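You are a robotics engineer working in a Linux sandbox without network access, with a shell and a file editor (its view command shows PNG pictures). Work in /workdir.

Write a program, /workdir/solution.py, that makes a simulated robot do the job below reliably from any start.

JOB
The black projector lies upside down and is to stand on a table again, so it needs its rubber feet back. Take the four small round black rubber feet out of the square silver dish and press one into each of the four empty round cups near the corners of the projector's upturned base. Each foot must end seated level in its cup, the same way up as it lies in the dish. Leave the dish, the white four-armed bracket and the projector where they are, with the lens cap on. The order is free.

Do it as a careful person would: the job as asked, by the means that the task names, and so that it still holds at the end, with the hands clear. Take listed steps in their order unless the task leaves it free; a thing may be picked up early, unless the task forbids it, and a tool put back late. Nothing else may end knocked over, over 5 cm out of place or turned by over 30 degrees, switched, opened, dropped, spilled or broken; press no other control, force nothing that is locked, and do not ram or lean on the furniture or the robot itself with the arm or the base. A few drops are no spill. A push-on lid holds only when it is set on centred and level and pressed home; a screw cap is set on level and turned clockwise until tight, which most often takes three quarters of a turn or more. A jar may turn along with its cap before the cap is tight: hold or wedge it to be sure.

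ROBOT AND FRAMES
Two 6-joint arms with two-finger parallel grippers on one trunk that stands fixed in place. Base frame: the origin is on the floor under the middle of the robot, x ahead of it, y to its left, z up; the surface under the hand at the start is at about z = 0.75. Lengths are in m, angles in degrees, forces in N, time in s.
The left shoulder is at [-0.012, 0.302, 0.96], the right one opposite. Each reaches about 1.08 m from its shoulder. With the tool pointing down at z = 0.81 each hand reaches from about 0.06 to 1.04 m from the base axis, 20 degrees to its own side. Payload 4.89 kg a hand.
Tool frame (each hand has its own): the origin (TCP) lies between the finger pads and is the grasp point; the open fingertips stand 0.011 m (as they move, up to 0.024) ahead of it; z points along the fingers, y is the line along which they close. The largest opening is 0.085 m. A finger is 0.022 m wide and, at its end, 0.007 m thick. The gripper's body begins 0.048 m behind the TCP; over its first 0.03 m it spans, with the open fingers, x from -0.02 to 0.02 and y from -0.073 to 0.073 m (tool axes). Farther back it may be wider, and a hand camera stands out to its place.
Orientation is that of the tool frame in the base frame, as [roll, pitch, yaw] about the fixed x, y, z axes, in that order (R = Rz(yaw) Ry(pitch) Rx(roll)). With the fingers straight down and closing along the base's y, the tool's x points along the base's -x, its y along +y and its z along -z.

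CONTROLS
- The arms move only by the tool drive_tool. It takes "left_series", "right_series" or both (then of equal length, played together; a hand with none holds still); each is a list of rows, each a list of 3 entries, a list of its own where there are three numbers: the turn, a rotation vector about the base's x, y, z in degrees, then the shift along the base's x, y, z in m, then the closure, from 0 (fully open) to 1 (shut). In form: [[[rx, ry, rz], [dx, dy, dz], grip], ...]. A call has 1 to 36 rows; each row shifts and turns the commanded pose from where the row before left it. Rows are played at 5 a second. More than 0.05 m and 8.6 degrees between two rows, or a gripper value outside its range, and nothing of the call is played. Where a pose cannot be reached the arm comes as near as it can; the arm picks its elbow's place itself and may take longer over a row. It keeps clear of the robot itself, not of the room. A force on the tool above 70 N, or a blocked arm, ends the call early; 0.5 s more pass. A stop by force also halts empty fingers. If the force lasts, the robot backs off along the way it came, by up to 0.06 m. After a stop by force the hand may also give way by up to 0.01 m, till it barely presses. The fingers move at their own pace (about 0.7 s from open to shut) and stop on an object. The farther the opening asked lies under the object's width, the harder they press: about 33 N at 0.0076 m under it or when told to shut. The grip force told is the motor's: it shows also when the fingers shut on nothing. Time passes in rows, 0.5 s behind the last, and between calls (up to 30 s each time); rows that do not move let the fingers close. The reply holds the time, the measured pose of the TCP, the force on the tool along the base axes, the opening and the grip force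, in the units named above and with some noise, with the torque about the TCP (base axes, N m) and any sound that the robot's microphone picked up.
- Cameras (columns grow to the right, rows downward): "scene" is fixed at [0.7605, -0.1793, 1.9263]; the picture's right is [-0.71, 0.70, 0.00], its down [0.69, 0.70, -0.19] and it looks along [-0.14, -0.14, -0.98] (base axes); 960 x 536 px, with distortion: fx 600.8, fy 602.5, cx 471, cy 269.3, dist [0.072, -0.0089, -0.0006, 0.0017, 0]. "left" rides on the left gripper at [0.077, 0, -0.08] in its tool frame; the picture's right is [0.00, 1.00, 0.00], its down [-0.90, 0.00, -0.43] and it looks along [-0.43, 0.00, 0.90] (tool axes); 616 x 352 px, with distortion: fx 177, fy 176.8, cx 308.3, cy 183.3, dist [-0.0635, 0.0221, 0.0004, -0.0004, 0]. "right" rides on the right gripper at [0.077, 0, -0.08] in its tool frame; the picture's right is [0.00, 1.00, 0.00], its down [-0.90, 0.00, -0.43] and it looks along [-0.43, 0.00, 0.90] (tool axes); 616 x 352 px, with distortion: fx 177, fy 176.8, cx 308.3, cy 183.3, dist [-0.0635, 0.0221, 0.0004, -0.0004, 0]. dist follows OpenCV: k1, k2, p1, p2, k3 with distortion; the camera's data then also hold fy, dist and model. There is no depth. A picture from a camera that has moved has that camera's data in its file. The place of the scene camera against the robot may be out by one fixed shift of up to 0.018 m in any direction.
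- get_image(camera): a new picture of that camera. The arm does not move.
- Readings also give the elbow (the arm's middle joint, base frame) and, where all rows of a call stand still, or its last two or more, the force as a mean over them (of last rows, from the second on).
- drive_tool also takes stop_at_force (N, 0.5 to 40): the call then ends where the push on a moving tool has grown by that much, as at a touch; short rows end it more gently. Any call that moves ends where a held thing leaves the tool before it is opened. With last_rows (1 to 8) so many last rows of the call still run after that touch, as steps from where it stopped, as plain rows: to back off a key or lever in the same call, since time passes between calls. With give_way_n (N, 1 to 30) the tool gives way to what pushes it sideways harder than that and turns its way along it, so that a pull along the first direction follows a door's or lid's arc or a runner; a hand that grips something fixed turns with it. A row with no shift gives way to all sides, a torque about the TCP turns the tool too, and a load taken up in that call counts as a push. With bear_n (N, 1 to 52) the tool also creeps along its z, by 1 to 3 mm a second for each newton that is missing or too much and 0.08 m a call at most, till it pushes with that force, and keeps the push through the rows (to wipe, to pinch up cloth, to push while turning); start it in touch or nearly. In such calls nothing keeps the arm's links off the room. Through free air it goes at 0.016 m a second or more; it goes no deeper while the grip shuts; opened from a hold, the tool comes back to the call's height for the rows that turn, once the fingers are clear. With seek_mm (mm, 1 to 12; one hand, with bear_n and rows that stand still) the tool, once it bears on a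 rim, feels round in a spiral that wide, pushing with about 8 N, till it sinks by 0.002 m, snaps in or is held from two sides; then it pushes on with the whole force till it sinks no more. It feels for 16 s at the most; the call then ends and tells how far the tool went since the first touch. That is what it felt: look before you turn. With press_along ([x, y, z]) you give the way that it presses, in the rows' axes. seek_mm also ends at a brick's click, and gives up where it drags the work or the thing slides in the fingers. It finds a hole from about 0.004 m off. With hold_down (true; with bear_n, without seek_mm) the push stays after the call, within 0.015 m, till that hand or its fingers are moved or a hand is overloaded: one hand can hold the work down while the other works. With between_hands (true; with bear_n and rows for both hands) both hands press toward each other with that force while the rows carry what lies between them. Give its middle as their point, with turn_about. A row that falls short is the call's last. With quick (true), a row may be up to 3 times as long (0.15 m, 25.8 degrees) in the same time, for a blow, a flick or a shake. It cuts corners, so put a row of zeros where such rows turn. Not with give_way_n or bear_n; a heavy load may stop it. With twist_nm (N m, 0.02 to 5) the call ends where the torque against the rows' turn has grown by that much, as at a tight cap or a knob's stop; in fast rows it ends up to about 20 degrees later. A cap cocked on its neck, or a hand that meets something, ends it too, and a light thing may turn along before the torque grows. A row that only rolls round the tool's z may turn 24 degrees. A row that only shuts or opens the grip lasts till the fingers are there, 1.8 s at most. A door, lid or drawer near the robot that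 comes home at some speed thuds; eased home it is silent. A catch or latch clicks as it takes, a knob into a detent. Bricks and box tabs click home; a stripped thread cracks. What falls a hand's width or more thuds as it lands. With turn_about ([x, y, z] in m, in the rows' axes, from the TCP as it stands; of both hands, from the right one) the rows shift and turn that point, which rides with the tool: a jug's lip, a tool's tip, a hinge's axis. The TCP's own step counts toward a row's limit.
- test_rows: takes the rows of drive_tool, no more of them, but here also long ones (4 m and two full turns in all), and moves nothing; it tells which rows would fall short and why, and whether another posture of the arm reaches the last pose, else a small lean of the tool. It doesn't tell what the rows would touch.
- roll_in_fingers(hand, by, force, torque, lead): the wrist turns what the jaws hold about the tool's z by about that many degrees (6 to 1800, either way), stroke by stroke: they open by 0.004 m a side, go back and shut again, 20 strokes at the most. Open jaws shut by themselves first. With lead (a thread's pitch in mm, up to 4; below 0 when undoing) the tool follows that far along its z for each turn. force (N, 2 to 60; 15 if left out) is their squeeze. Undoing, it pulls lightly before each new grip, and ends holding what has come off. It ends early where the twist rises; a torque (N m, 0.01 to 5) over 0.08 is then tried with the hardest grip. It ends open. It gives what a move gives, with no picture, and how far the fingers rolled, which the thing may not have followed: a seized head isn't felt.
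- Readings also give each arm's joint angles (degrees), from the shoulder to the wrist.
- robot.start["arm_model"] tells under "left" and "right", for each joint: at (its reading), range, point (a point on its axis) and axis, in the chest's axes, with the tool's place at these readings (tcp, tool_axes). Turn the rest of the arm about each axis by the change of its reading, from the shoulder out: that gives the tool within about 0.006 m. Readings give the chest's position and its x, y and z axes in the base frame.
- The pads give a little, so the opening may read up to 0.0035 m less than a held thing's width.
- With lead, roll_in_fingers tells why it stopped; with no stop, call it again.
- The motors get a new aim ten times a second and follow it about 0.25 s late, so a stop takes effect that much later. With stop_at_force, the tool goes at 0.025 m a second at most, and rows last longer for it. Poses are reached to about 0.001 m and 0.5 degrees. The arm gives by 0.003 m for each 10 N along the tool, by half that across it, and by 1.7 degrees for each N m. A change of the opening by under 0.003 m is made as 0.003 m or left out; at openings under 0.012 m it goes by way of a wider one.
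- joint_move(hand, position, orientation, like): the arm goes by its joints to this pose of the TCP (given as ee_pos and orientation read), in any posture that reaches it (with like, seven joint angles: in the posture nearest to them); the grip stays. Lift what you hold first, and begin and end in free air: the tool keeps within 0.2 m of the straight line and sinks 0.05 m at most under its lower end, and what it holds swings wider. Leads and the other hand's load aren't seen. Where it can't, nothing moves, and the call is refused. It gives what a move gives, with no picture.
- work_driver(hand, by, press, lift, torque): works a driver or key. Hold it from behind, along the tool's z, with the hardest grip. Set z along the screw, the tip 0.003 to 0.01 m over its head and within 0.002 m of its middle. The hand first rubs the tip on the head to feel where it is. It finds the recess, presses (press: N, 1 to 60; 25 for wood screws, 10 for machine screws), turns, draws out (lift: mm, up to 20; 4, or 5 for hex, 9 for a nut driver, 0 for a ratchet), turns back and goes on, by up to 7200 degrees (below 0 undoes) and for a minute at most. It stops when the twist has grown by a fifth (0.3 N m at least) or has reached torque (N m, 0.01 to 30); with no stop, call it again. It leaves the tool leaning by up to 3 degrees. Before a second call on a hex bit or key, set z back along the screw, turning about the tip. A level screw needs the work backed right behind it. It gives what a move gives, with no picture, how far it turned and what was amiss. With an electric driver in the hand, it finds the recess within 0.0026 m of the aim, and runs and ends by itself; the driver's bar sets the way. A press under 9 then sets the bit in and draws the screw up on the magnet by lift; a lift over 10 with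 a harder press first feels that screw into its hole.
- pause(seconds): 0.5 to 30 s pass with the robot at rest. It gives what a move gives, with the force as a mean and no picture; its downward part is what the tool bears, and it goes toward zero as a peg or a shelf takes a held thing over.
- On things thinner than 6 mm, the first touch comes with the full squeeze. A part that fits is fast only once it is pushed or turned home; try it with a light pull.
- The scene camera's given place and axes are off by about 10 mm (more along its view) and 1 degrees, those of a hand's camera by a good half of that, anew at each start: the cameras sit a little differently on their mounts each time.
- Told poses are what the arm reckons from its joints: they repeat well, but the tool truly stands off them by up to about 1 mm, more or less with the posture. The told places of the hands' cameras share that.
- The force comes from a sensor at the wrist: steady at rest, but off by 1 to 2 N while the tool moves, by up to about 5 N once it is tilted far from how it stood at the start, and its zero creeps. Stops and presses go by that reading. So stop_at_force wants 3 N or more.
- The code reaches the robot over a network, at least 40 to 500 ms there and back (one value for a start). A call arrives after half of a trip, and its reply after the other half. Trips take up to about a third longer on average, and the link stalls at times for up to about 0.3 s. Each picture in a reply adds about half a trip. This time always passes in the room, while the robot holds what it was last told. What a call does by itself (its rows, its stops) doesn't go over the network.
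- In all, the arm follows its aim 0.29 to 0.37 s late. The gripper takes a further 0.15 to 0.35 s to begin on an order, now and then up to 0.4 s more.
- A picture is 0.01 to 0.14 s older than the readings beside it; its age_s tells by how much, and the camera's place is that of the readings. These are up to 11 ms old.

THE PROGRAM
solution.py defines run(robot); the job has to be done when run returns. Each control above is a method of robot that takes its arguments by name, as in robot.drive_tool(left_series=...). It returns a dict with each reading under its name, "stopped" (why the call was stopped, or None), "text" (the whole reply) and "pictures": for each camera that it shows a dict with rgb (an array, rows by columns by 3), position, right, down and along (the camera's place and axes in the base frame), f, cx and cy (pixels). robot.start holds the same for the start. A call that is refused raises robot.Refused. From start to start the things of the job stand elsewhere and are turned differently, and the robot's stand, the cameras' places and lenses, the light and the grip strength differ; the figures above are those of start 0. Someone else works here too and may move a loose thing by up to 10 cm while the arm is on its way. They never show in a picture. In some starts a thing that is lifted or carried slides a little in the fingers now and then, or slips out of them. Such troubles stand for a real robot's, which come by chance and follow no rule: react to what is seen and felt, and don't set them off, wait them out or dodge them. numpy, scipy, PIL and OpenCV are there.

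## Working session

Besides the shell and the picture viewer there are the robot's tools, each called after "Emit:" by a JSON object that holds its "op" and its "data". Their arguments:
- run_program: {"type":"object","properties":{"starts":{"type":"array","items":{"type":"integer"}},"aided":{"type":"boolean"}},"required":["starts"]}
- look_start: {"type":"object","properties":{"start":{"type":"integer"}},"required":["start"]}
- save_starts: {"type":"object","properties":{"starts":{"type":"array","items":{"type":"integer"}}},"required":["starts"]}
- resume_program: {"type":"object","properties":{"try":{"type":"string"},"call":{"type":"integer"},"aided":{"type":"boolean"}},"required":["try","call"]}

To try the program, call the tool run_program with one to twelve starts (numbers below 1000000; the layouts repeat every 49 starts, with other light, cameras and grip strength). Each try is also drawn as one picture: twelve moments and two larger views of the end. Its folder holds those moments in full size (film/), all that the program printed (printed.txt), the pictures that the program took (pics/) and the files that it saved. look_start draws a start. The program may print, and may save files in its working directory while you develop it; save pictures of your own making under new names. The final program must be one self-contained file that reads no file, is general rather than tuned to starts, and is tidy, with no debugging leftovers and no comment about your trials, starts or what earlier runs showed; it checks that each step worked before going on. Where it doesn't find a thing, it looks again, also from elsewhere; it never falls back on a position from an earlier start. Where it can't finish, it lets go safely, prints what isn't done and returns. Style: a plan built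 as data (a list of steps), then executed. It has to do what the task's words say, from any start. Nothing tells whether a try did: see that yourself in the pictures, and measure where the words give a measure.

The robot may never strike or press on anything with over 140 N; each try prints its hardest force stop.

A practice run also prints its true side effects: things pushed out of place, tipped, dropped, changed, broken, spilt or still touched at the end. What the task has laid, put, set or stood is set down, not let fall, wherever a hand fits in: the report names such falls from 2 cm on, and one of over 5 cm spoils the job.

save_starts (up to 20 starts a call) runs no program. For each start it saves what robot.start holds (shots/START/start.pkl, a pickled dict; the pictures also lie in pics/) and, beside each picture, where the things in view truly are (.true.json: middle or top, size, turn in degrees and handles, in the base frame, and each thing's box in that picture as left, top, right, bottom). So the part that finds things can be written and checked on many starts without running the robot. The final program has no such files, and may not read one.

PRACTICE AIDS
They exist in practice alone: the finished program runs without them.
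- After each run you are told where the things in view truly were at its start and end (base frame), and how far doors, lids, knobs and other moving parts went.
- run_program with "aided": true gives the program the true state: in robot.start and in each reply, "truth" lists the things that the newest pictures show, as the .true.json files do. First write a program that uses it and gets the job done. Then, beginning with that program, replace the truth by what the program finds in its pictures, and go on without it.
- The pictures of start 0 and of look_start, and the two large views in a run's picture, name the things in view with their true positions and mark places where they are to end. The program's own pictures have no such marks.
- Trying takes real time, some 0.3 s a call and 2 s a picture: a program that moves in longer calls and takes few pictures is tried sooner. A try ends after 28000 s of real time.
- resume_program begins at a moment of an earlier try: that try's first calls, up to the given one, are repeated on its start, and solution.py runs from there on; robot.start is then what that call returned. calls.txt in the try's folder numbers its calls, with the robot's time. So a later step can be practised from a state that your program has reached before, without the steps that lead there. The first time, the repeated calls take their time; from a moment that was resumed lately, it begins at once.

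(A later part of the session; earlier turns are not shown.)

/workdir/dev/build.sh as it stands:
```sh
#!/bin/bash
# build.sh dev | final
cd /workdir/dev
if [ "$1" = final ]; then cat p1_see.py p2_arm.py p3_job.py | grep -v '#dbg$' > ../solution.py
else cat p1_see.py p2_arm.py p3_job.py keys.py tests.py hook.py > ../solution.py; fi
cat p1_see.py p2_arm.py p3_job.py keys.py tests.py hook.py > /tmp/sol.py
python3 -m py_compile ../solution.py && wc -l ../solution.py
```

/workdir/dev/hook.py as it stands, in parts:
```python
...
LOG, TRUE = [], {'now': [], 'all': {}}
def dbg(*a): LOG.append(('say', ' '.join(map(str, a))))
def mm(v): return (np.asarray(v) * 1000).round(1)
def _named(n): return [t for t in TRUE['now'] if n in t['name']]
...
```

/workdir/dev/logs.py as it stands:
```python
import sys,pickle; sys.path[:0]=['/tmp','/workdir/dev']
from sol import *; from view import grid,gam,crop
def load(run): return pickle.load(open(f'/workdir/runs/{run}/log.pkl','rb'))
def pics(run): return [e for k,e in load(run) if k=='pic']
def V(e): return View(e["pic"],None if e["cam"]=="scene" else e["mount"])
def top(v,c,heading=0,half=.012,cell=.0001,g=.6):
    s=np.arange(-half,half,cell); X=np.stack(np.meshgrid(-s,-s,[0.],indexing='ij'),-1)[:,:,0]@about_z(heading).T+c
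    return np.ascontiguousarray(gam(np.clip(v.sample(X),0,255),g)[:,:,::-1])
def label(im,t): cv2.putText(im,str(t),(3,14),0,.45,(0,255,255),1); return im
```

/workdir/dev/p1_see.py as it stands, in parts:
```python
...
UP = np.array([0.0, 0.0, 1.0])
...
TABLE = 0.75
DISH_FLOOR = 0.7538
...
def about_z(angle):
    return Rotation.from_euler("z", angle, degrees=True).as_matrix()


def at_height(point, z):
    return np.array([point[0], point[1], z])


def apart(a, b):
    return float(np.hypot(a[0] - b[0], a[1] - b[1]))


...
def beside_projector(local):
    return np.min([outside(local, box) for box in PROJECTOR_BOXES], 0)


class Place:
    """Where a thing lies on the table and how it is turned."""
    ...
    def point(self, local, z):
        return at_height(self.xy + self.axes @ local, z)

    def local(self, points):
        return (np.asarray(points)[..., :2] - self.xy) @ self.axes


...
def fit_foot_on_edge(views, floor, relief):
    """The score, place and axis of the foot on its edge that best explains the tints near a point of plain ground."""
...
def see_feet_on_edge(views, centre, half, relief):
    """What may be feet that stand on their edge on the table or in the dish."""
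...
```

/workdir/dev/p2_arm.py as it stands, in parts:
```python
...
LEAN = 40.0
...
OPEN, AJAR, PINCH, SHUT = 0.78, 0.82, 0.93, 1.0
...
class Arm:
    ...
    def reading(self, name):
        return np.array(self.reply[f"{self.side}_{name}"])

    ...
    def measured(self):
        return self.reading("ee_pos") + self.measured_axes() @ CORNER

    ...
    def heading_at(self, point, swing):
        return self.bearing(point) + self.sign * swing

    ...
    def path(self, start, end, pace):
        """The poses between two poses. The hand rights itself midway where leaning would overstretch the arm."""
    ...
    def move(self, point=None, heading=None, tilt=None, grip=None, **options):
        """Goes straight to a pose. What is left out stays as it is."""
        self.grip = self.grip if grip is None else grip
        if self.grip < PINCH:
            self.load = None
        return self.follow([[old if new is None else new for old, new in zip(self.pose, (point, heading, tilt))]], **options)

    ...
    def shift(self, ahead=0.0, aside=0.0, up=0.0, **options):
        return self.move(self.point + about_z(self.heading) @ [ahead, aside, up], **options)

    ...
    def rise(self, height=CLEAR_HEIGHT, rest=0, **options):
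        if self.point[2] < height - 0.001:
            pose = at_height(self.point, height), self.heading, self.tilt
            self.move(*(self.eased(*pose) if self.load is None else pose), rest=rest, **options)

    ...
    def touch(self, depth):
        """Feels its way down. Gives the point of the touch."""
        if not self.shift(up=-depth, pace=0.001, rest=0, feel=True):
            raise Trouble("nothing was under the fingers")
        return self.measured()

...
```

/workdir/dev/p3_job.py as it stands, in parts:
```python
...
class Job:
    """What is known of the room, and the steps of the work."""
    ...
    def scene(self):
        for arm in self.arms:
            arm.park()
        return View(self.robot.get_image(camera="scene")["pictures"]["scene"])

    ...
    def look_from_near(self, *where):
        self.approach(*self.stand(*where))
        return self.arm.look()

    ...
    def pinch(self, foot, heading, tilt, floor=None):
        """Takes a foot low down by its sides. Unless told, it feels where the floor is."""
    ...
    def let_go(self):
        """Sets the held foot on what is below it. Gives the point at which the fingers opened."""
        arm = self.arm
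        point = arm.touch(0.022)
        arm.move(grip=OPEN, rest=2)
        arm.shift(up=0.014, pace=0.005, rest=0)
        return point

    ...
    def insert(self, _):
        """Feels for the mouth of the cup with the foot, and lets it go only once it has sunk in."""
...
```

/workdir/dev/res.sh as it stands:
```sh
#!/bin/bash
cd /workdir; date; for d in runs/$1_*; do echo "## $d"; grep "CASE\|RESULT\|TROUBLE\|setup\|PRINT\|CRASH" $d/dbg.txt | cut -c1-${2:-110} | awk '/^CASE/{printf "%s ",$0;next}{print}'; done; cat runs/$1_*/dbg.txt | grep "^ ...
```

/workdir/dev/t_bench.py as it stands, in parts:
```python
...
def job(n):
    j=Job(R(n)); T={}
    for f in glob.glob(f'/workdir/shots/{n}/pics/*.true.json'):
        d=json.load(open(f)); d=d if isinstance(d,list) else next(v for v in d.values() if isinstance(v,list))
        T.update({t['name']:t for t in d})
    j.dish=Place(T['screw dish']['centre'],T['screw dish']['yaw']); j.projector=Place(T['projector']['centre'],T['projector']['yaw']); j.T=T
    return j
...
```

Emit:
{"op": "run_program", "data": {"starts": [9,13,16,32], "aided": true}}

```text
start 9: the program ran to its end; ended at 1043 s after 625 calls; force stops 0; side effects: none; picture: runs/027_start9/film.png
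truly, at the start (base frame, m): lens side rear foot cup top [0.648, 0.415, 0.865], turned 55.0 degrees; lens side front foot cup top [0.779, 0.325, 0.865], turned 55.0 degrees; vent side rear foot cup top [0.518, 0.227, 0.865], turned 55.0 degrees; vent side front foot cup top [0.648, 0.137, 0.865], turned 55.0 degrees; screw dish middle [0.58, -0.05, 0.756], turned -90.0 degrees; projector middle [0.662, 0.266, 0.81], turned 55.0 degrees; lens cap middle [0.836, 0.245, 0.822], turned 55.0 degrees; ceiling bracket middle [1.206, -0.29, 0.775], turned -90.0 degrees; tilt foot middle [0.75, 0.225, 0.857], turned 55.0 degrees; focus ring middle [0.828, 0.25, 0.822], turned to 20.0 degrees (shut 0.0, open 120.0); dust filter middle [0.557, 0.167, 0.817], turned 55.0 degrees
truly, at the end (base frame, m): rubber foot middle [0.6, -0.351, 0.753], turned -5.0 degrees; lens side rear foot cup top [0.648, 0.415, 0.865], turned 55.0 degrees; rubber foot middle [0.63, -0.351, 0.753], turned -1.0 degrees; lens side front foot cup top [0.779, 0.325, 0.865], turned 55.0 degrees; rubber foot middle [0.564, 0.135, 0.753], turned -138.0 degrees; vent side rear foot cup top [0.518, 0.227, 0.865], turned 55.0 degrees; rubber foot middle [0.657, -0.35, 0.753], turned 7.0 degrees; vent side front foot cup top [0.648, 0.137, 0.865], turned 55.0 degrees; screw dish middle [0.58, -0.05, 0.756], turned -90.0 degrees; projector middle [0.662, 0.266, 0.81], turned 55.0 degrees; lens cap middle [0.836, 0.245, 0.823], turned 55.0 degrees; ceiling bracket middle [1.206, -0.29, 0.775], turned -90.0 degrees; dust filter middle [0.557, 0.167, 0.817], turned 55.0 degrees; tilt foot middle [0.75, 0.225, 0.857], turned 55.0 degrees; focus ring middle [0.828, 0.25, 0.823], turned to 20.0 degrees (shut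 0.0, open 120.0)
truly, parts that move: focus ring turns from 0 (shut) to 120 (open) degrees: 20 at the start, 20 to 20 on the way, 20 at the end; console power button slides from 0 (shut) to 2 (open) mm: -0 at the start, -0 to -0 on the way, -0 at the end; outer pliers handle turns from 0 (shut) to 172 (open) degrees: -0 at the start, -0 to -0 on the way, -0 at the end; inner pliers handle turns from 0 (shut) to 172 (open) degrees: -0 at the start, -0 to -0 on the way, -0 at the end

start 13: the program ran to its end; ended at 615 s after 378 calls; force stops 0; side effects: none; picture: runs/027_start13/film.png
truly, at the start (base frame, m): lens side rear foot cup top [0.97, 0.135, 0.865], turned -17.0 degrees; lens side front foot cup top [0.924, -0.017, 0.865], turned -17.0 degrees; vent side rear foot cup top [0.752, 0.202, 0.865], turned -17.0 degrees; vent side front foot cup top [0.705, 0.051, 0.865], turned -17.0 degrees; screw dish middle [0.58, -0.05, 0.756], turned -90.0 degrees; projector middle [0.833, 0.077, 0.81], turned -17.0 degrees; lens cap middle [0.865, -0.096, 0.822], turned -17.0 degrees; ceiling bracket middle [1.206, -0.29, 0.775], turned -90.0 degrees; dust filter middle [0.706, 0.147, 0.817], turned -17.0 degrees; tilt foot middle [0.82, -0.02, 0.857], turned -17.0 degrees
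truly, at the end (base frame, m): rubber foot middle [0.601, -0.348, 0.753], turned -46.0 degrees; lens side rear foot cup top [0.97, 0.135, 0.865], turned -17.0 degrees; rubber foot middle [0.661, -0.349, 0.753], turned -88.0 degrees; lens side front foot cup top [0.924, -0.017, 0.865], turned -17.0 degrees; rubber foot middle [0.633, -0.041, 0.753], turned -28.0 degrees; vent side rear foot cup top [0.752, 0.202, 0.865], turned -17.0 degrees; rubber foot middle [0.631, -0.348, 0.753], turned -50.0 degrees; vent side front foot cup top [0.705, 0.051, 0.865], turned -17.0 degrees; screw dish middle [0.565, -0.051, 0.756], turned -89.0 degrees; projector middle [0.833, 0.077, 0.81], turned -17.0 degrees; lens cap middle [0.865, -0.096, 0.823], turned -17.0 degrees; ceiling bracket middle [1.206, -0.29, 0.775], turned -90.0 degrees; tilt foot middle [0.82, -0.02, 0.857], turned -17.0 degrees; focus ring middle [0.868, -0.086, 0.823], turned to 20.0 degrees (shut 0.0, open 120.0); dust filter middle [0.706, 0.147, 0.817], turned -17.0 degrees
truly, parts that move: focus ring turns from 0 (shut) to 120 (open) degrees: 20 at the start, 20 to 20 on the way, 20 at the end; console power button slides from 0 (shut) to 2 (open) mm: -0 at the start, -0 to -0 on the way, -0 at the end; outer pliers handle turns from 0 (shut) to 172 (open) degrees: -0 at the start, -0 to -0 on the way, -0 at the end; inner pliers handle turns from 0 (shut) to 172 (open) degrees: -0 at the start, -0 to -0 on the way, -0 at the end

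start 16: the program ran to its end; ended at 1001 s after 631 calls; force stops 0; side effects: foot was dropped, not set down; picture: runs/027_start16/film.png
truly, at the start (base frame, m): lens side rear foot cup top [0.507, -0.377, 0.865], turned 178.0 degrees; lens side front foot cup top [0.513, -0.218, 0.865], turned 178.0 degrees; vent side rear foot cup top [0.736, -0.385, 0.865], turned 178.0 degrees; vent side front foot cup top [0.742, -0.227, 0.865], turned 178.0 degrees; screw dish middle [0.58, -0.05, 0.756], turned -90.0 degrees; projector middle [0.625, -0.285, 0.81], turned 178.0 degrees; lens cap middle [0.549, -0.127, 0.822], turned 178.0 degrees; ceiling bracket middle [1.206, -0.29, 0.775], turned -90.0 degrees; tilt foot middle [0.613, -0.188, 0.857], turned 178.0 degrees; focus ring middle [0.549, -0.136, 0.822], turned to 20.0 degrees (shut 0.0, open 120.0)
truly, at the end (base frame, m): rubber foot middle [0.649, 0.131, 0.752], turned -120.0 degrees; lens side rear foot cup top [0.507, -0.377, 0.865], turned 178.0 degrees; rubber foot middle [0.633, -0.09, 0.753], turned -18.0 degrees; lens side front foot cup top [0.513, -0.218, 0.865], turned 178.0 degrees; rubber foot middle [0.629, 0.25, 0.753], turned -143.0 degrees; rubber foot middle [0.599, 0.25, 0.753], turned 114.0 degrees; vent side front foot cup top [0.742, -0.227, 0.865], turned 178.0 degrees; screw dish middle [0.575, -0.05, 0.756], turned -94.0 degrees; projector middle [0.625, -0.285, 0.81], turned 178.0 degrees; lens cap middle [0.549, -0.127, 0.823], turned 178.0 degrees; ceiling bracket middle [1.206, -0.29, 0.775], turned -90.0 degrees; tilt foot middle [0.613, -0.188, 0.857], turned 178.0 degrees; focus ring middle [0.549, -0.136, 0.823], turned to 20.0 degrees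 (shut 0.0, open 120.0); dust filter middle [0.766, -0.32, 0.817], turned 178.0 degrees; cross-head screwdriver middle [0.975, -0.435, 0.761], turned 85.0 degrees; outer pliers handle middle [1.029, -0.315, 0.756], turned to -0.0 degrees (shut 0.0, open 172.0)
truly, parts that move: focus ring turns from 0 (shut) to 120 (open) degrees: 20 at the start, 20 to 20 on the way, 20 at the end; outer pliers handle turns from 0 (shut) to 172 (open) degrees: -0 at the start, -0 to -0 on the way, -0 at the end

start 32: the program ran to its end; ended at 1037 s after 728 calls; force stops 0; side effects: foot was dropped, not set down; picture: runs/027_start32/film.png
truly, at the start (base frame, m): lens side rear foot cup top [0.932, 0.094, 0.865], turned -21.0 degrees; rubber foot middle [0.512, -0.018, 0.756], turned -90.0 degrees; lens side front foot cup top [0.875, -0.054, 0.865], turned -21.0 degrees; vent side rear foot cup top [0.718, 0.176, 0.865], turned -21.0 degrees; rubber foot middle [0.512, 0.018, 0.756], turned -90.0 degrees; vent side front foot cup top [0.662, 0.028, 0.865], turned -21.0 degrees; screw dish middle [0.53, 0.0, 0.756], turned -90.0 degrees; projector middle [0.791, 0.046, 0.81], turned -21.0 degrees; lens cap middle [0.811, -0.129, 0.822], turned -21.0 degrees; ceiling bracket middle [1.156, -0.24, 0.775], turned -90.0 degrees; dust filter middle [0.669, 0.124, 0.817], turned -21.0 degrees; tilt foot middle [0.771, -0.05, 0.857], turned -21.0 degrees; focus ring middle [0.815, -0.12, 0.822], turned to 20.0 degrees (shut 0.0, open 120.0)
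truly, at the end (base frame, m): rubber foot middle [0.627, 0.093, 0.755], turned -82.0 degrees; lens side rear foot cup top [0.932, 0.094, 0.865], turned -21.0 degrees; rubber foot middle [0.569, -0.272, 0.753], turned -178.0 degrees; lens side front foot cup top [0.875, -0.054, 0.865], turned -21.0 degrees; rubber foot middle [0.611, -0.302, 0.753], turned -143.0 degrees; vent side rear foot cup top [0.719, 0.176, 0.865], turned -21.0 degrees; rubber foot middle [0.551, -0.302, 0.753], turned -56.0 degrees; vent side front foot cup top [0.662, 0.028, 0.865], turned -21.0 degrees; screw dish middle [0.53, 0.0, 0.756], turned -90.0 degrees; projector middle [0.791, 0.046, 0.81], turned -21.0 degrees; lens cap middle [0.812, -0.129, 0.823], turned -21.0 degrees; ceiling bracket middle [1.156, -0.24, 0.775], turned -90.0 degrees; dust filter middle [0.669, 0.124, 0.817], turned -21.0 degrees; tilt foot middle [0.771, -0.05, 0.857], turned -21.0 degrees; focus ring middle [0.815, -0.12, 0.823], turned to 20.0 degrees (shut 0.0, open 120.0)
truly, parts that move: focus ring turns from 0 (shut) to 120 (open) degrees: 20 at the start, 20 to 20 on the way, 20 at the end; console power button slides from 0 (shut) to 2 (open) mm: -0 at the start, -0 to -0 on the way, -0 at the end; second bracket arm slides from -48 (shut) to 22 (open) mm: 0 at the start, 0 to 0 on the way, 0 at the end; inner pliers handle turns from 0 (shut) to 172 (open) degrees: -0 at the start, -0 to -0 on the way, -0 at the end; first bracket arm slides from -46 (shut) to 24 (open) mm: -0 at the start, -0 to -0 on the way, -0 at the end; outer pliers handle turns from 0 (shut) to 172 (open) degrees: -0 at the start, -0 to -0 on the way, -0 at the end
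```

```bash
/workdir/dev/res.sh 027
```

```text
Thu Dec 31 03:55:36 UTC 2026
## runs/027_start13
CASE 0 outwall [56.   1.5] z 0.772 TROUBLE the fingers met something beside the foot [([0.601, -0.348, 0.753], 0), ([0.661, -0.349, 0.753], 0), (
TROUBLE the fingers met something beside the foot [([0.601, -0.348, 0.753], 0), ([0.661, -0.349, 0.753], 0), (
TROUBLE the fingers met something beside the foot [([0.601, -0.348, 0.753], 0), ([0.661, -0.349, 0.753], 0), (
TROUBLE the stray foot is out of reach [([0.601, -0.348, 0.753], 0), ([0.661, -0.349, 0.753], 0), ([0.633, -0.
RESULT FAILED
## runs/027_start16
CASE 0 outwall [ 5.3 56. ] z 0.772 RESULT outwall 0 103 ([-0.9, 0.7, 1.9], 1)
CASE 1 wall [-32.   17.8] z 0.772 RESULT wall 0 55 ([-1.0, 0.5, 1.0], 1)
CASE 2 high [ 3.7 79.3] z 0.877 RESULT high 0 46 ([-0.2, -0.4, 1.8], 0)
CASE 3 high [70.6  8.9] z 0.877 RESULT high 0 152 ([0.7, 0.2, 1.8], 1)
CASE 4 projector [115.8 -64. ] z 0.877 TROUBLE the fingers met something beside the foot [([0.649, 0.131, 0.752], 180), ([0.633, -0.09, 0.753], 0), (
TROUBLE the fingers met something beside the foot [([0.649, 0.131, 0.752], 180), ([0.633, -0.09, 0.753], 0), (
TROUBLE the fingers met something beside the foot [([0.649, 0.131, 0.752], 180), ([0.633, -0.09, 0.753], 0), (
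TROUBLE the fingers met something beside the foot [([0.649, 0.131, 0.752], 180), ([0.633, -0.09, 0.753], 0), (
RESULT FAILED
## runs/027_start32
CASE 0 projector [ 79.  102.9] z 0.877 TROUBLE left arm: the foot slipped out of the fingers [([0.627, 0.093, 0.755], 90), ([0.569, -0.272, 0.753], 0
TROUBLE no loose foot is in sight [([0.627, 0.093, 0.755], 90), ([0.569, -0.272, 0.753], 0), ([0.611, -0.302, 
TROUBLE no loose foot is in sight [([0.627, 0.093, 0.755], 90), ([0.569, -0.272, 0.753], 0), ([0.611, -0.302, 
TROUBLE no loose foot is in sight [([0.627, 0.093, 0.755], 90), ([0.569, -0.272, 0.753], 0), ([0.611, -0.302, 
RESULT FAILED
## runs/027_start9
CASE 0 high [13.1 50.3] z 0.877 TROUBLE the stray foot is out of reach [([0.564, 0.135, 0.753], 0)]
TROUBLE no loose foot is in sight [([0.6, -0.351, 0.753], 0), ([0.63, -0.351, 0.753], 0), ([0.657, -0.35, 0.75
TROUBLE no loose foot is in sight [([0.6, -0.351, 0.753], 0), ([0.63, -0.351, 0.753], 0), ([0.657, -0.35, 0.75
TROUBLE no loose foot is in sight [([0.6, -0.351, 0.753], 0), ([0.63, -0.351, 0.753], 0), ([0.564, 0.135, 0.75
RESULT FAILED
 11 0.0 3 0.01 2 0.02 3 0.03 
```

```bash
cd /workdir; f() { sed -n "/CASE $2/,\$p" runs/027_start$1/dbg.txt | grep -v "dish score\|^dish\|^moved\|^projector\|\[\]$" | cut -c1-${4:-140} | head -$3; }; f 13 0 18; echo; f 16 4 18; echo; f 32 0 12; echo;  f 9 0 12; cat > /tmp/t.py <<'E'
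import sys; sys.path.insert(0,'/workdir/dev')
from t_bench import *
for n,p in ((13,(.633,-.041)),(16,(.633,-.09)),(32,(.627,.093)),(9,(.564,.135))):
    j=job(n); print(n,j.projector.local(p).round(3),beside_projector(j.projector.local(p)).round(3))
E
python3 /tmp/t.py
```

```text
CASE 0 outwall [56.   1.5] z 0.772
  inspect [ 0.636  -0.0465  0.75  ] 0.06 [('F', 0.6299999952316284, 1, [0.0, -2.0, -0.5])]
  inspect [ 0.633 -0.043  0.75 ] 0.008 [('F', 0.7099999785423279, 1, [0.5, 0.0, -0.5])]
  way 2.11 30 63 58.0
  lies 5.5 58.0 ([-0.3, 2.0, -2.5], 0) None
  way 2.11 30 63 58.0
TROUBLE the fingers met something beside the foot [([0.601, -0.348, 0.753], 0), ([0.661, -0.349, 0.753], 0), ([0.633, -0.041, 0.753], 0), ([
  inspect [ 0.6337 -0.0406  0.75  ] 0.06 [('E', 0.61, 1, [0.7, -1.6, -0.5])]
  inspect [ 0.6337 -0.0426  0.75  ] 0.008 [('F', 0.6899999976158142, 1, [0.7, 0.4, -0.5])]
  way 2.59 12 45 40.0
  lies 5.2 40.0 ([-1.0, 1.8, -2.2], 0) None
  way 2.59 12 45 40.0
TROUBLE the fingers met something beside the foot [([0.601, -0.348, 0.753], 0), ([0.661, -0.349, 0.753], 0), ([0.633, -0.041, 0.753], 0), ([
  inspect [ 0.6336 -0.0407  0.75  ] 0.06 [('F', 0.75, 1, [0.1, -1.7, -0.5])]
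  inspect [ 0.6331 -0.0427  0.75  ] 0.008 [('F', 0.7400000095367432, 1, [0.1, -0.7, -0.5])]
  way 2.57 50 83 40.0
TROUBLE the fingers met something beside the foot [([0.601, -0.348, 0.753], 0), ([0.661, -0.349, 0.753], 0), ([0.633, -0.041, 0.753], 0), ([
  inspect [ 0.6331 -0.0419  0.75  ] 0.06 [('E', 0.54, 1, [21.1, 69.1, -0.5]), ('E', 0.47, 0, [-38.9, 19.1, 3.3])]

CASE 4 projector [115.8 -64. ] z 0.877
  inspect [ 0.6978 -0.118   0.75  ] 0.06 [('E', 0.62, 1, [0.8, 0.0, -0.5])]
  inspect [ 0.6338 -0.09    0.75  ] 0.008 [('F', 0.8999999761581421, 1, [-0.7, -0.5, -0.5])]
  way 2.0 210 240 40.0
TROUBLE the fingers met something beside the foot [([0.649, 0.131, 0.752], 180), ([0.633, -0.09, 0.753], 0), ([0.629, 0.25, 0.753], 0), ([0.
  inspect [ 0.6324 -0.0903  0.75  ] 0.06 [('F', 0.8299999833106995, 1, [-0.1, 0.7, -0.5])]
  inspect [ 0.6329 -0.0893  0.75  ] 0.008 [('F', 0.9100000262260437, 1, [-0.6, -0.8, -0.5])]
  way 2.2 230 260 40.0
TROUBLE the fingers met something beside the foot [([0.649, 0.131, 0.752], 180), ([0.633, -0.09, 0.753], 0), ([0.629, 0.25, 0.753], 0), ([0.
  inspect [ 0.6324 -0.0907  0.75  ] 0.06 [('F', 0.8299999833106995, 1, [-1.1, 0.3, -0.5])]
  inspect [ 0.6319 -0.0897  0.75  ] 0.008 [('F', 0.8899999856948853, 1, [-1.1, -0.7, -0.5])]
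  way 2.27 250 280 40.0
TROUBLE the fingers met something beside the foot [([0.649, 0.131, 0.752], 180), ([0.633, -0.09, 0.753], 0), ([0.629, 0.25, 0.753], 0), ([0.
  inspect [ 0.574  -0.052   0.7538] 0.06 [('F', 0.5899999737739563, 0, [-97.5, 7.0, 3.3])]
  inspect [ 0.6261 -0.2136  0.8586] 0.07 [('F', 0.5899999737739563, 1, [-16.4, -104.1, 119.5]), ('F', 0.5199999809265137, 0, [7.1, -123.6, 1
  inspect [ 0.6401 -0.2136  0.8586] 0.008 [('F', 0.5, 0, [7.6, -123.1, 105.5])]
  inspect [ 0.6221 -0.3436  0.8586] 0.07 [('F', 0.6700000166893005, 0, [-11.4, -283.6, 115.5]), ('F', 0.5799999833106995, 0, [-20.9, -275.6,
  inspect [ 0.5221 -0.3405  0.8586] 0.07 [('F', 0.5600000023841858, 0, [-108.9, -292.5, 93.5]), ('F', 0.550000011920929, 0, [-98.9, -299.0, 

CASE 0 projector [ 79.  102.9] z 0.877
  inspect [0.609  0.1009 0.75  ] 0.06 [('F', 0.9700000286102295, 0, [0.0, -0.1, 0.5])]
  inspect [0.624  0.1149 0.75  ] 0.008 [('F', 0.8700000047683716, 0, [-0.5, -0.1, 0.5])]
  bench 0.29 [ 15. 180.] 90
  way 1.16 20 -48 40.0
grip floor -2.5 up 0.9 0.0104 11.0
held [0.4 0.2 1.6] true ([-0.1, 0.1, 1.7], 178)
STOP stopped in row 5 (left hand): the held thing left the tool; the commanded pose is now the measured one [ 21.6 -17.8   0.3] 0.0061
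TROUBLE left arm: the foot slipped out of the fingers [([0.627, 0.093, 0.755], 90), ([0.569, -0.272, 0.753], 0), ([0.611, -0.302, 0.753], 0)
  inspect [0.6235 0.1149 0.75  ] 0.06 [('E', 0.75, 1, [-0.5, -0.1, -2.5])]
  inspect [ 0.9274 -0.0082  0.847 ] 0.03 [('E', 0.44, 1, [338.4, 261.8, -0.5])]
  inspect [ 0.9139 -0.0262  0.847 ] 0.03 [('E', 0.46, 1, [337.9, 252.8, -0.5])]

CASE 0 high [13.1 50.3] z 0.877
  inspect [ 0.578  -0.052   0.7538] 0.06 [('F', 0.49000000953674316, 0, [-20.0, -220.5, 3.3]), ('E', 0.47, 0, [65.0, -160.0, -0.5]), ('E', 0
  inspect [0.5671 0.1317 0.75  ] 0.03 [('F', 0.8500000238418579, 1, [0.1, -0.3, -0.5])]
  inspect [0.5641 0.1347 0.75  ] 0.008 [('F', 0.8799999952316284, 1, [-0.4, -0.3, -0.5])]
  way 11.81 270 -300 58.0
TROUBLE the stray foot is out of reach [([0.564, 0.135, 0.753], 0)]
  inspect [ 0.5931 -0.0017  0.75  ] 0.06 [('E', 0.53, 1, [64.1, -184.7, -0.5])]
  inspect [ 0.576  -0.052   0.7538] 0.06 [('E', 0.52, 1, [63.0, -225.0, -0.5]), ('E', 0.46, 0, [64.0, -184.0, -0.5]), ('E', 0.45, 0, [64.0, 
  inspect [0.6148 0.2999 0.8586] 0.07 [('F', 0.6600000262260437, 0, None), ('F', 0.6399999856948853, 0, None), ('F', 0.5199999809265137, 0, 
  inspect [0.7786 0.3075 0.8586] 0.07 [('E', 0.52, 1, [201.6, 693.5, -0.5]), ('E', 0.51, 1, [156.6, 724.5, -0.5]), ('E', 0.5, 1, [191.6, 700
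  inspect [0.6721 0.3819 0.8586] 0.07 [('F', 0.7200000286102295, 0, None), ('F', 0.7099999785423279, 0, None), ('F', 0.6600000262260437, 0, 
  inspect [0.576 0.048 0.75 ] 0.06 [('E', 0.52, 1, [65.0, -150.0, -0.5])]
13 [-0.157 -0.171] 0.033
16 [-0.001 -0.195] 0.049
32 [-0.17  -0.015] 0.018
9 [-0.164  0.005] 0.012
```

```bash
cd /workdir; cat runs/0{19,20,21,22,23,27}_*/dbg.txt | grep "^grip floor" | awk '{print int($NF/4)*4}' | sort -n | uniq -c | tr -s '\n ' ' '; echo; for f in runs/0{17,18,19,23,27}_*/dbg.txt; do awk -v f=$f '/^grip floor/ && $NF<20 && $NF>2 {print f, $0; n=6; next} n>0 && /STOP|TROUBLE|held|try/ {print "    ", substr($0,1,130); n-=2}' $f; done | head -30; sed -n "/CASE 0/,\$p" runs/027_start32/dbg.txt | grep inspect | sed -n 3,5p | cut -c1-150
```

```text
 13 0 1 4 14 8 6 12 8 16 88 20 48 24 1 28 
runs/017_start12/dbg.txt grip floor -5.3 up 1.1 0.0067 2.2
     TROUBLE press the fingers missed the foot at [0.8889 0.2481 0.8698] [([0.888, 0.247, 0.869], 26), ([0.612, -0.032, 0.756], 0)]
     held [ 0.3 -0.1  1.5] true ([0.1, 0.3, 2.2], 0)
     STOP None [-0.  -0.4  0.3] 0.0065
runs/017_start12/dbg.txt grip floor -5.5 up 1.4 0.0073 2.4
     TROUBLE press the fingers missed the foot at [0.8882 0.2469 0.8699] [([0.888, 0.246, 0.87], 42)]
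     held [0.3 0.4 5.3] true ([0.3, 0.8, 1.5], 179)
     held [ 0.  -0.6  0.8] true ([2.8, -1.0, 1.7], 179)
runs/018_start12/dbg.txt grip floor -1.7 up 1.7 0.0065 2.3
     TROUBLE press the fingers missed the foot at [0.6784 0.3323 0.87  ] [([0.889, 0.246, 0.868], 0), ([0.676, 0.333, 0.87], 140), ([0.
     TROUBLE fetch no loose foot is in sight at [ 0.7154 -0.1234  0.7799] []
     STOP stopped in row 3 (left hand): the held thing left the tool; the commanded pose is now the measured one [3.5 0.4 2.3] 0.006
runs/018_start12/dbg.txt grip floor -1.5 up 0.7 0.0075 3.4
     TROUBLE press the fingers missed the foot at [0.6761 0.3317 0.8692] [([0.889, 0.246, 0.868], 0), ([0.816, 0.1, 0.864], 39), ([0.67
runs/018_start13/dbg.txt grip floor -2.3 up 0.4 0.0104 10.7
     held [ 0.  -0.2  1.9] true ([-0.1, 0.0, 2.3], 0)
       held ([0.3, -0.4, 2.3], 0) 10.8
       try 0 0 over rim 0.1 ([0.5, -0.4, 2.7], 0)
runs/018_start13/dbg.txt grip floor -2.2 up 0.4 0.01 11.2
     held [-0.5  0.6  1.8] true ([-0.8, -0.2, 2.3], 1)
       held ([0.2, -0.6, 1.8], 1) 11.4
       try 0 0 over rim 0.1 ([-0.5, -0.3, 2.6], 1)
runs/018_start13/dbg.txt grip floor -2.6 up 0.3 0.01 10.9
     held [-0.1 -0.6  2.3] true ([0.8, -0.7, 2.3], 2)
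     STOP None [-33.3 -28.4   0.5] 0.01
     TROUBLE carry left arm: it fell short of its aim at [0.7063 0.0294 0.8775] [([0.97, 0.135, 0.868], 0), ([0.706, 0.03, 0.88], 2), (
runs/018_start13/dbg.txt grip floor -2.2 up 0.0 0.01 11.9
     held [-0.   0.4  2.2] true ([0.4, 0.3, 2.3], 0)
       held ([-0.1, -0.1, 2.8], 0) 11.1
       try 0 0 over rim 0.0 ([0.1, 0.4, 2.7], 0)
  inspect [0.6235 0.1149 0.75  ] 0.06 [('E', 0.75, 1, [-0.5, -0.1, -2.5])]
  inspect [0.6265 0.0929 0.75  ] 0.008 []
  inspect [ 0.532  -0.002   0.7538] 0.06 []
```

```bash
cd /workdir/dev; cp tests.py tests_stray.py; cat > tests.py <<'E'
TESTS = {}
LIMIT = 900
def run(robot):
    job = Job(robot); job.scene()
    T = TRUE['all']; job.dish = Place(T['screw dish']['centre'], 0); job.projector = Place(T['projector']['centre'], T['projector']['yaw'])
    arm = job.arm; mid = job.dish.point((0, 0), DISH_FLOOR); h = arm.heading_at(mid, 20)
    def foot(at):
        job.look_from_near(at, h, LEAN, (-0.05, 0.01, 0.035))
        t = min(_named('rubber foot'), key=lambda t: apart(t['centre'], at)); d = _named('screw dish')
        return np.array(t['centre']), t['tilt'], d and np.array(d[0]['centre'])
    def drag(at, tilt, off, press, way):
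        f, _, d0 = foot(at); ax = about_z(h)
        arm.move(grip=SHUT, rest=0); arm.move(f + 0.012 * UP + ax @ [off / 1000, 0, 0], h, tilt); z = arm.touch(0.02)[2]
        if press: arm.shift(up=-press / 1000, yields=True)
        arm.shift(0.015 * way[0], 0.015 * way[1], pace=0.003, yields=True); F = arm.reading('ft_force'); e = arm.measured()
        arm.shift(up=0.014)
        g, t, d1 = foot(f)
        dbg('DRAG', 'z', round(f[2], 3), 'tilt', tilt, 'off', off, 'press', press, way, 'moved', mm(ax.T @ (g - f)), t, 'dish', mm(d1 - d0)[:2], 'F', F, 'dz', mm(e[2] - z))
        return g
    f = foot(mid)[0]
    for press, way in ((0, (-1, 0)), (0, (1, 0)), (1.5, (-1, 0)), (1.5, (1, 0))): f = drag(f, 40, 0, press, way)
    job.pinch(foot(f)[0], h, LEAN); arm.rise(0.775); f = at_height(mid + [0.05, -0.12, 0], 0.77); arm.move(f); job.let_go(); f[2] = TABLE
    for tilt, off, press, way in ((40, 0, 0, (-1, 0)), (40, 0, 0, (1, 0)), (40, 0, 0, (0, 1)), (40, 0, 1.5, (-1, 0)), (40, 0, 1.5, (1, 0)), (40, 0, 1.5, (0, -1)),
                                  (40, -3, 0, (-1, 0)), (40, 3, 0, (-1, 0)), (40, -3, 1.5, (1, 0)), (20, 0, 1.5, (1, 0)), (20, 0, 0, (-1, 0)), (55, 0, 0, (-1, 0)), (55, 0, 1.5, (1, 0))):
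        f = drag(f, tilt, off, press, way)
E
./build.sh dev
```

```text
1445 ../solution.py
```

Emit:
{"op": "run_program", "data": {"starts": [1], "aided": true}}

```text
start 1: the program ran to its end; ended at 91 s after 63 calls; force stops 0; side effects: none; picture: runs/028_start1/film.png
truly, at the start (base frame, m): rubber foot middle [0.598, -0.068, 0.756], turned -90.0 degrees; lens side rear foot cup top [0.747, 0.387, 0.865], turned -3.0 degrees; rubber foot middle [0.562, -0.068, 0.756], turned -90.0 degrees; lens side front foot cup top [0.738, 0.228, 0.865], turned -3.0 degrees; rubber foot middle [0.598, -0.032, 0.756], turned -90.0 degrees; vent side rear foot cup top [0.518, 0.399, 0.865], turned -3.0 degrees; rubber foot middle [0.562, -0.032, 0.756], turned -90.0 degrees; vent side front foot cup top [0.51, 0.24, 0.865], turned -3.0 degrees; screw dish middle [0.58, -0.05, 0.756], turned -90.0 degrees; projector middle [0.627, 0.297, 0.81], turned -3.0 degrees; lens cap middle [0.701, 0.137, 0.822], turned -3.0 degrees; ceiling bracket middle [1.206, -0.29, 0.775], turned -90.0 degrees; dust filter middle [0.487, 0.334, 0.817], turned -3.0 degrees; tilt foot middle [0.638, 0.2, 0.857], turned -3.0 degrees; focus ring middle [0.701, 0.147, 0.822], turned to 20.0 degrees (shut 0.0, open 120.0)
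truly, at the end (base frame, m): rubber foot middle [0.599, -0.066, 0.756], turned -90.0 degrees; lens side rear foot cup top [0.747, 0.387, 0.865], turned -3.0 degrees; rubber foot middle [0.563, -0.065, 0.757], turned -82.0 degrees; lens side front foot cup top [0.738, 0.228, 0.865], turned -3.0 degrees; rubber foot middle [0.599, -0.03, 0.756], turned -90.0 degrees; vent side rear foot cup top [0.518, 0.399, 0.865], turned -3.0 degrees; rubber foot middle [0.563, -0.03, 0.756], turned -90.0 degrees; vent side front foot cup top [0.51, 0.24, 0.865], turned -3.0 degrees; screw dish middle [0.581, -0.048, 0.756], turned -90.0 degrees; projector middle [0.627, 0.297, 0.81], turned -3.0 degrees; lens cap middle [0.701, 0.137, 0.822], turned -3.0 degrees; ceiling bracket middle [1.206, -0.29, 0.775], turned -90.0 degrees; focus ring middle [0.701, 0.147, 0.822], turned to 20.0 degrees (shut 0.0, open 120.0); tilt foot middle [0.638, 0.2, 0.857], turned -3.0 degrees; dust filter middle [0.487, 0.334, 0.817], turned -3.0 degrees
truly, parts that move: focus ring turns from 0 (shut) to 120 (open) degrees: 20 at the start, 20 to 20 on the way, 20 at the end
CRASH
```

```bash
cd /workdir; grep -A12 "DRAG\|CRASH" runs/028*/dbg.txt | grep -v "^moved\|^held\|^grip" | cut -c1-150; cat > /tmp/t.py <<'E'
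import sys; sys.path.insert(0,'/workdir/dev')
from logs import *
from t_bench import job
j=job(32); P=[e for e in pics('027_start32') if 'inspect' in e['where']]
c=np.array([.6265,.0929,.75]); ims=[]
for a,b in ((P[4],P[5]),(P[6],P[7])):
    print(a['point'],b['point'],a['heading'],a['tilt'])
    v=[V(a),V(b)]; print([(round(s,2),p) for s,p,_ in see_feet_on_edge(v,c,.008,j.relief)], fit_foot_on_edge(v,c,j.relief)[:2])
    ims+=[top(x,c,0,.03,.00025,.7) for x in v]
cv2.imwrite('/tmp/a.png',np.hstack(ims))
E
python3 /tmp/t.py
```

```text
DRAG z 0.756 tilt 40 off 0 press 0 (-1, 0) moved [0. 0. 1.] 0 dish [0. 0.] F [0.2 0.  0. ] dz -0.4
DRAG z 0.757 tilt 40 off 0 press 0 (1, 0) moved [2.2 0.3 0. ] 0 dish [1. 1.] F [-0.2 -0.4  0.1] dz 0.0
DRAG z 0.757 tilt 40 off 0 press 1.5 (-1, 0) moved [-14.4  -0.2   0. ] 0 dish [ -8. -11.] F [1.2 1.1 2.5] dz 0.0
DRAG z 0.757 tilt 40 off 0 press 1.5 (1, 0) moved [14.4  0.2  0. ] 0 dish [ 8. 12.] F [-0.8 -2.3  4.4] dz -0.1
CRASH Traceback (most recent call last):
  File "solution.py", line 1440, in run
    try: _run(Spy(robot))
         ~~~~^^^^^^^^^^^^
  File "solution.py", line 1351, in run
    job.pinch(foot(f)[0], h, LEAN); arm.rise(0.775); f = at_height(mid + [0.05, -0.12, 0], 0.77); arm.move(f); job.let_go(); f[2] = TABLE
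    ~~~~~~~~~^^^^^^^^^^^^^^^^^^^^^
  File "solution.py", line 993, in pinch
    raise Trouble("the dish moved with the foot")
<run_path>.Trouble: the dish moved with the foot

[0.5386 0.1539 0.7805] [0.5712 0.1923 0.7804] -40.42232456238658 40.0
[(np.float64(0.75), array([0.6265, 0.0929, 0.7525])), (np.float64(0.26), array([0.6105, 0.0829, 0.7525])), (np.float64(0.75), array([0.6265, 0.0929, 0.7525])), (np.float64(0.23), array([0.6325, 0.0809, 0.7525])), (np.float64(0.24), array([0.6105, 0.0999, 0.7525]))] (np.float64(0.7416886483671885), array([0.6265, 0.0929, 0.7525]))
[0.6151 0.137  0.86  ] [0.6624 0.1198 0.8801] -109.99196889936044 40.0
[] (0.0, array([0.6265, 0.0929, 0.75  ]))
```

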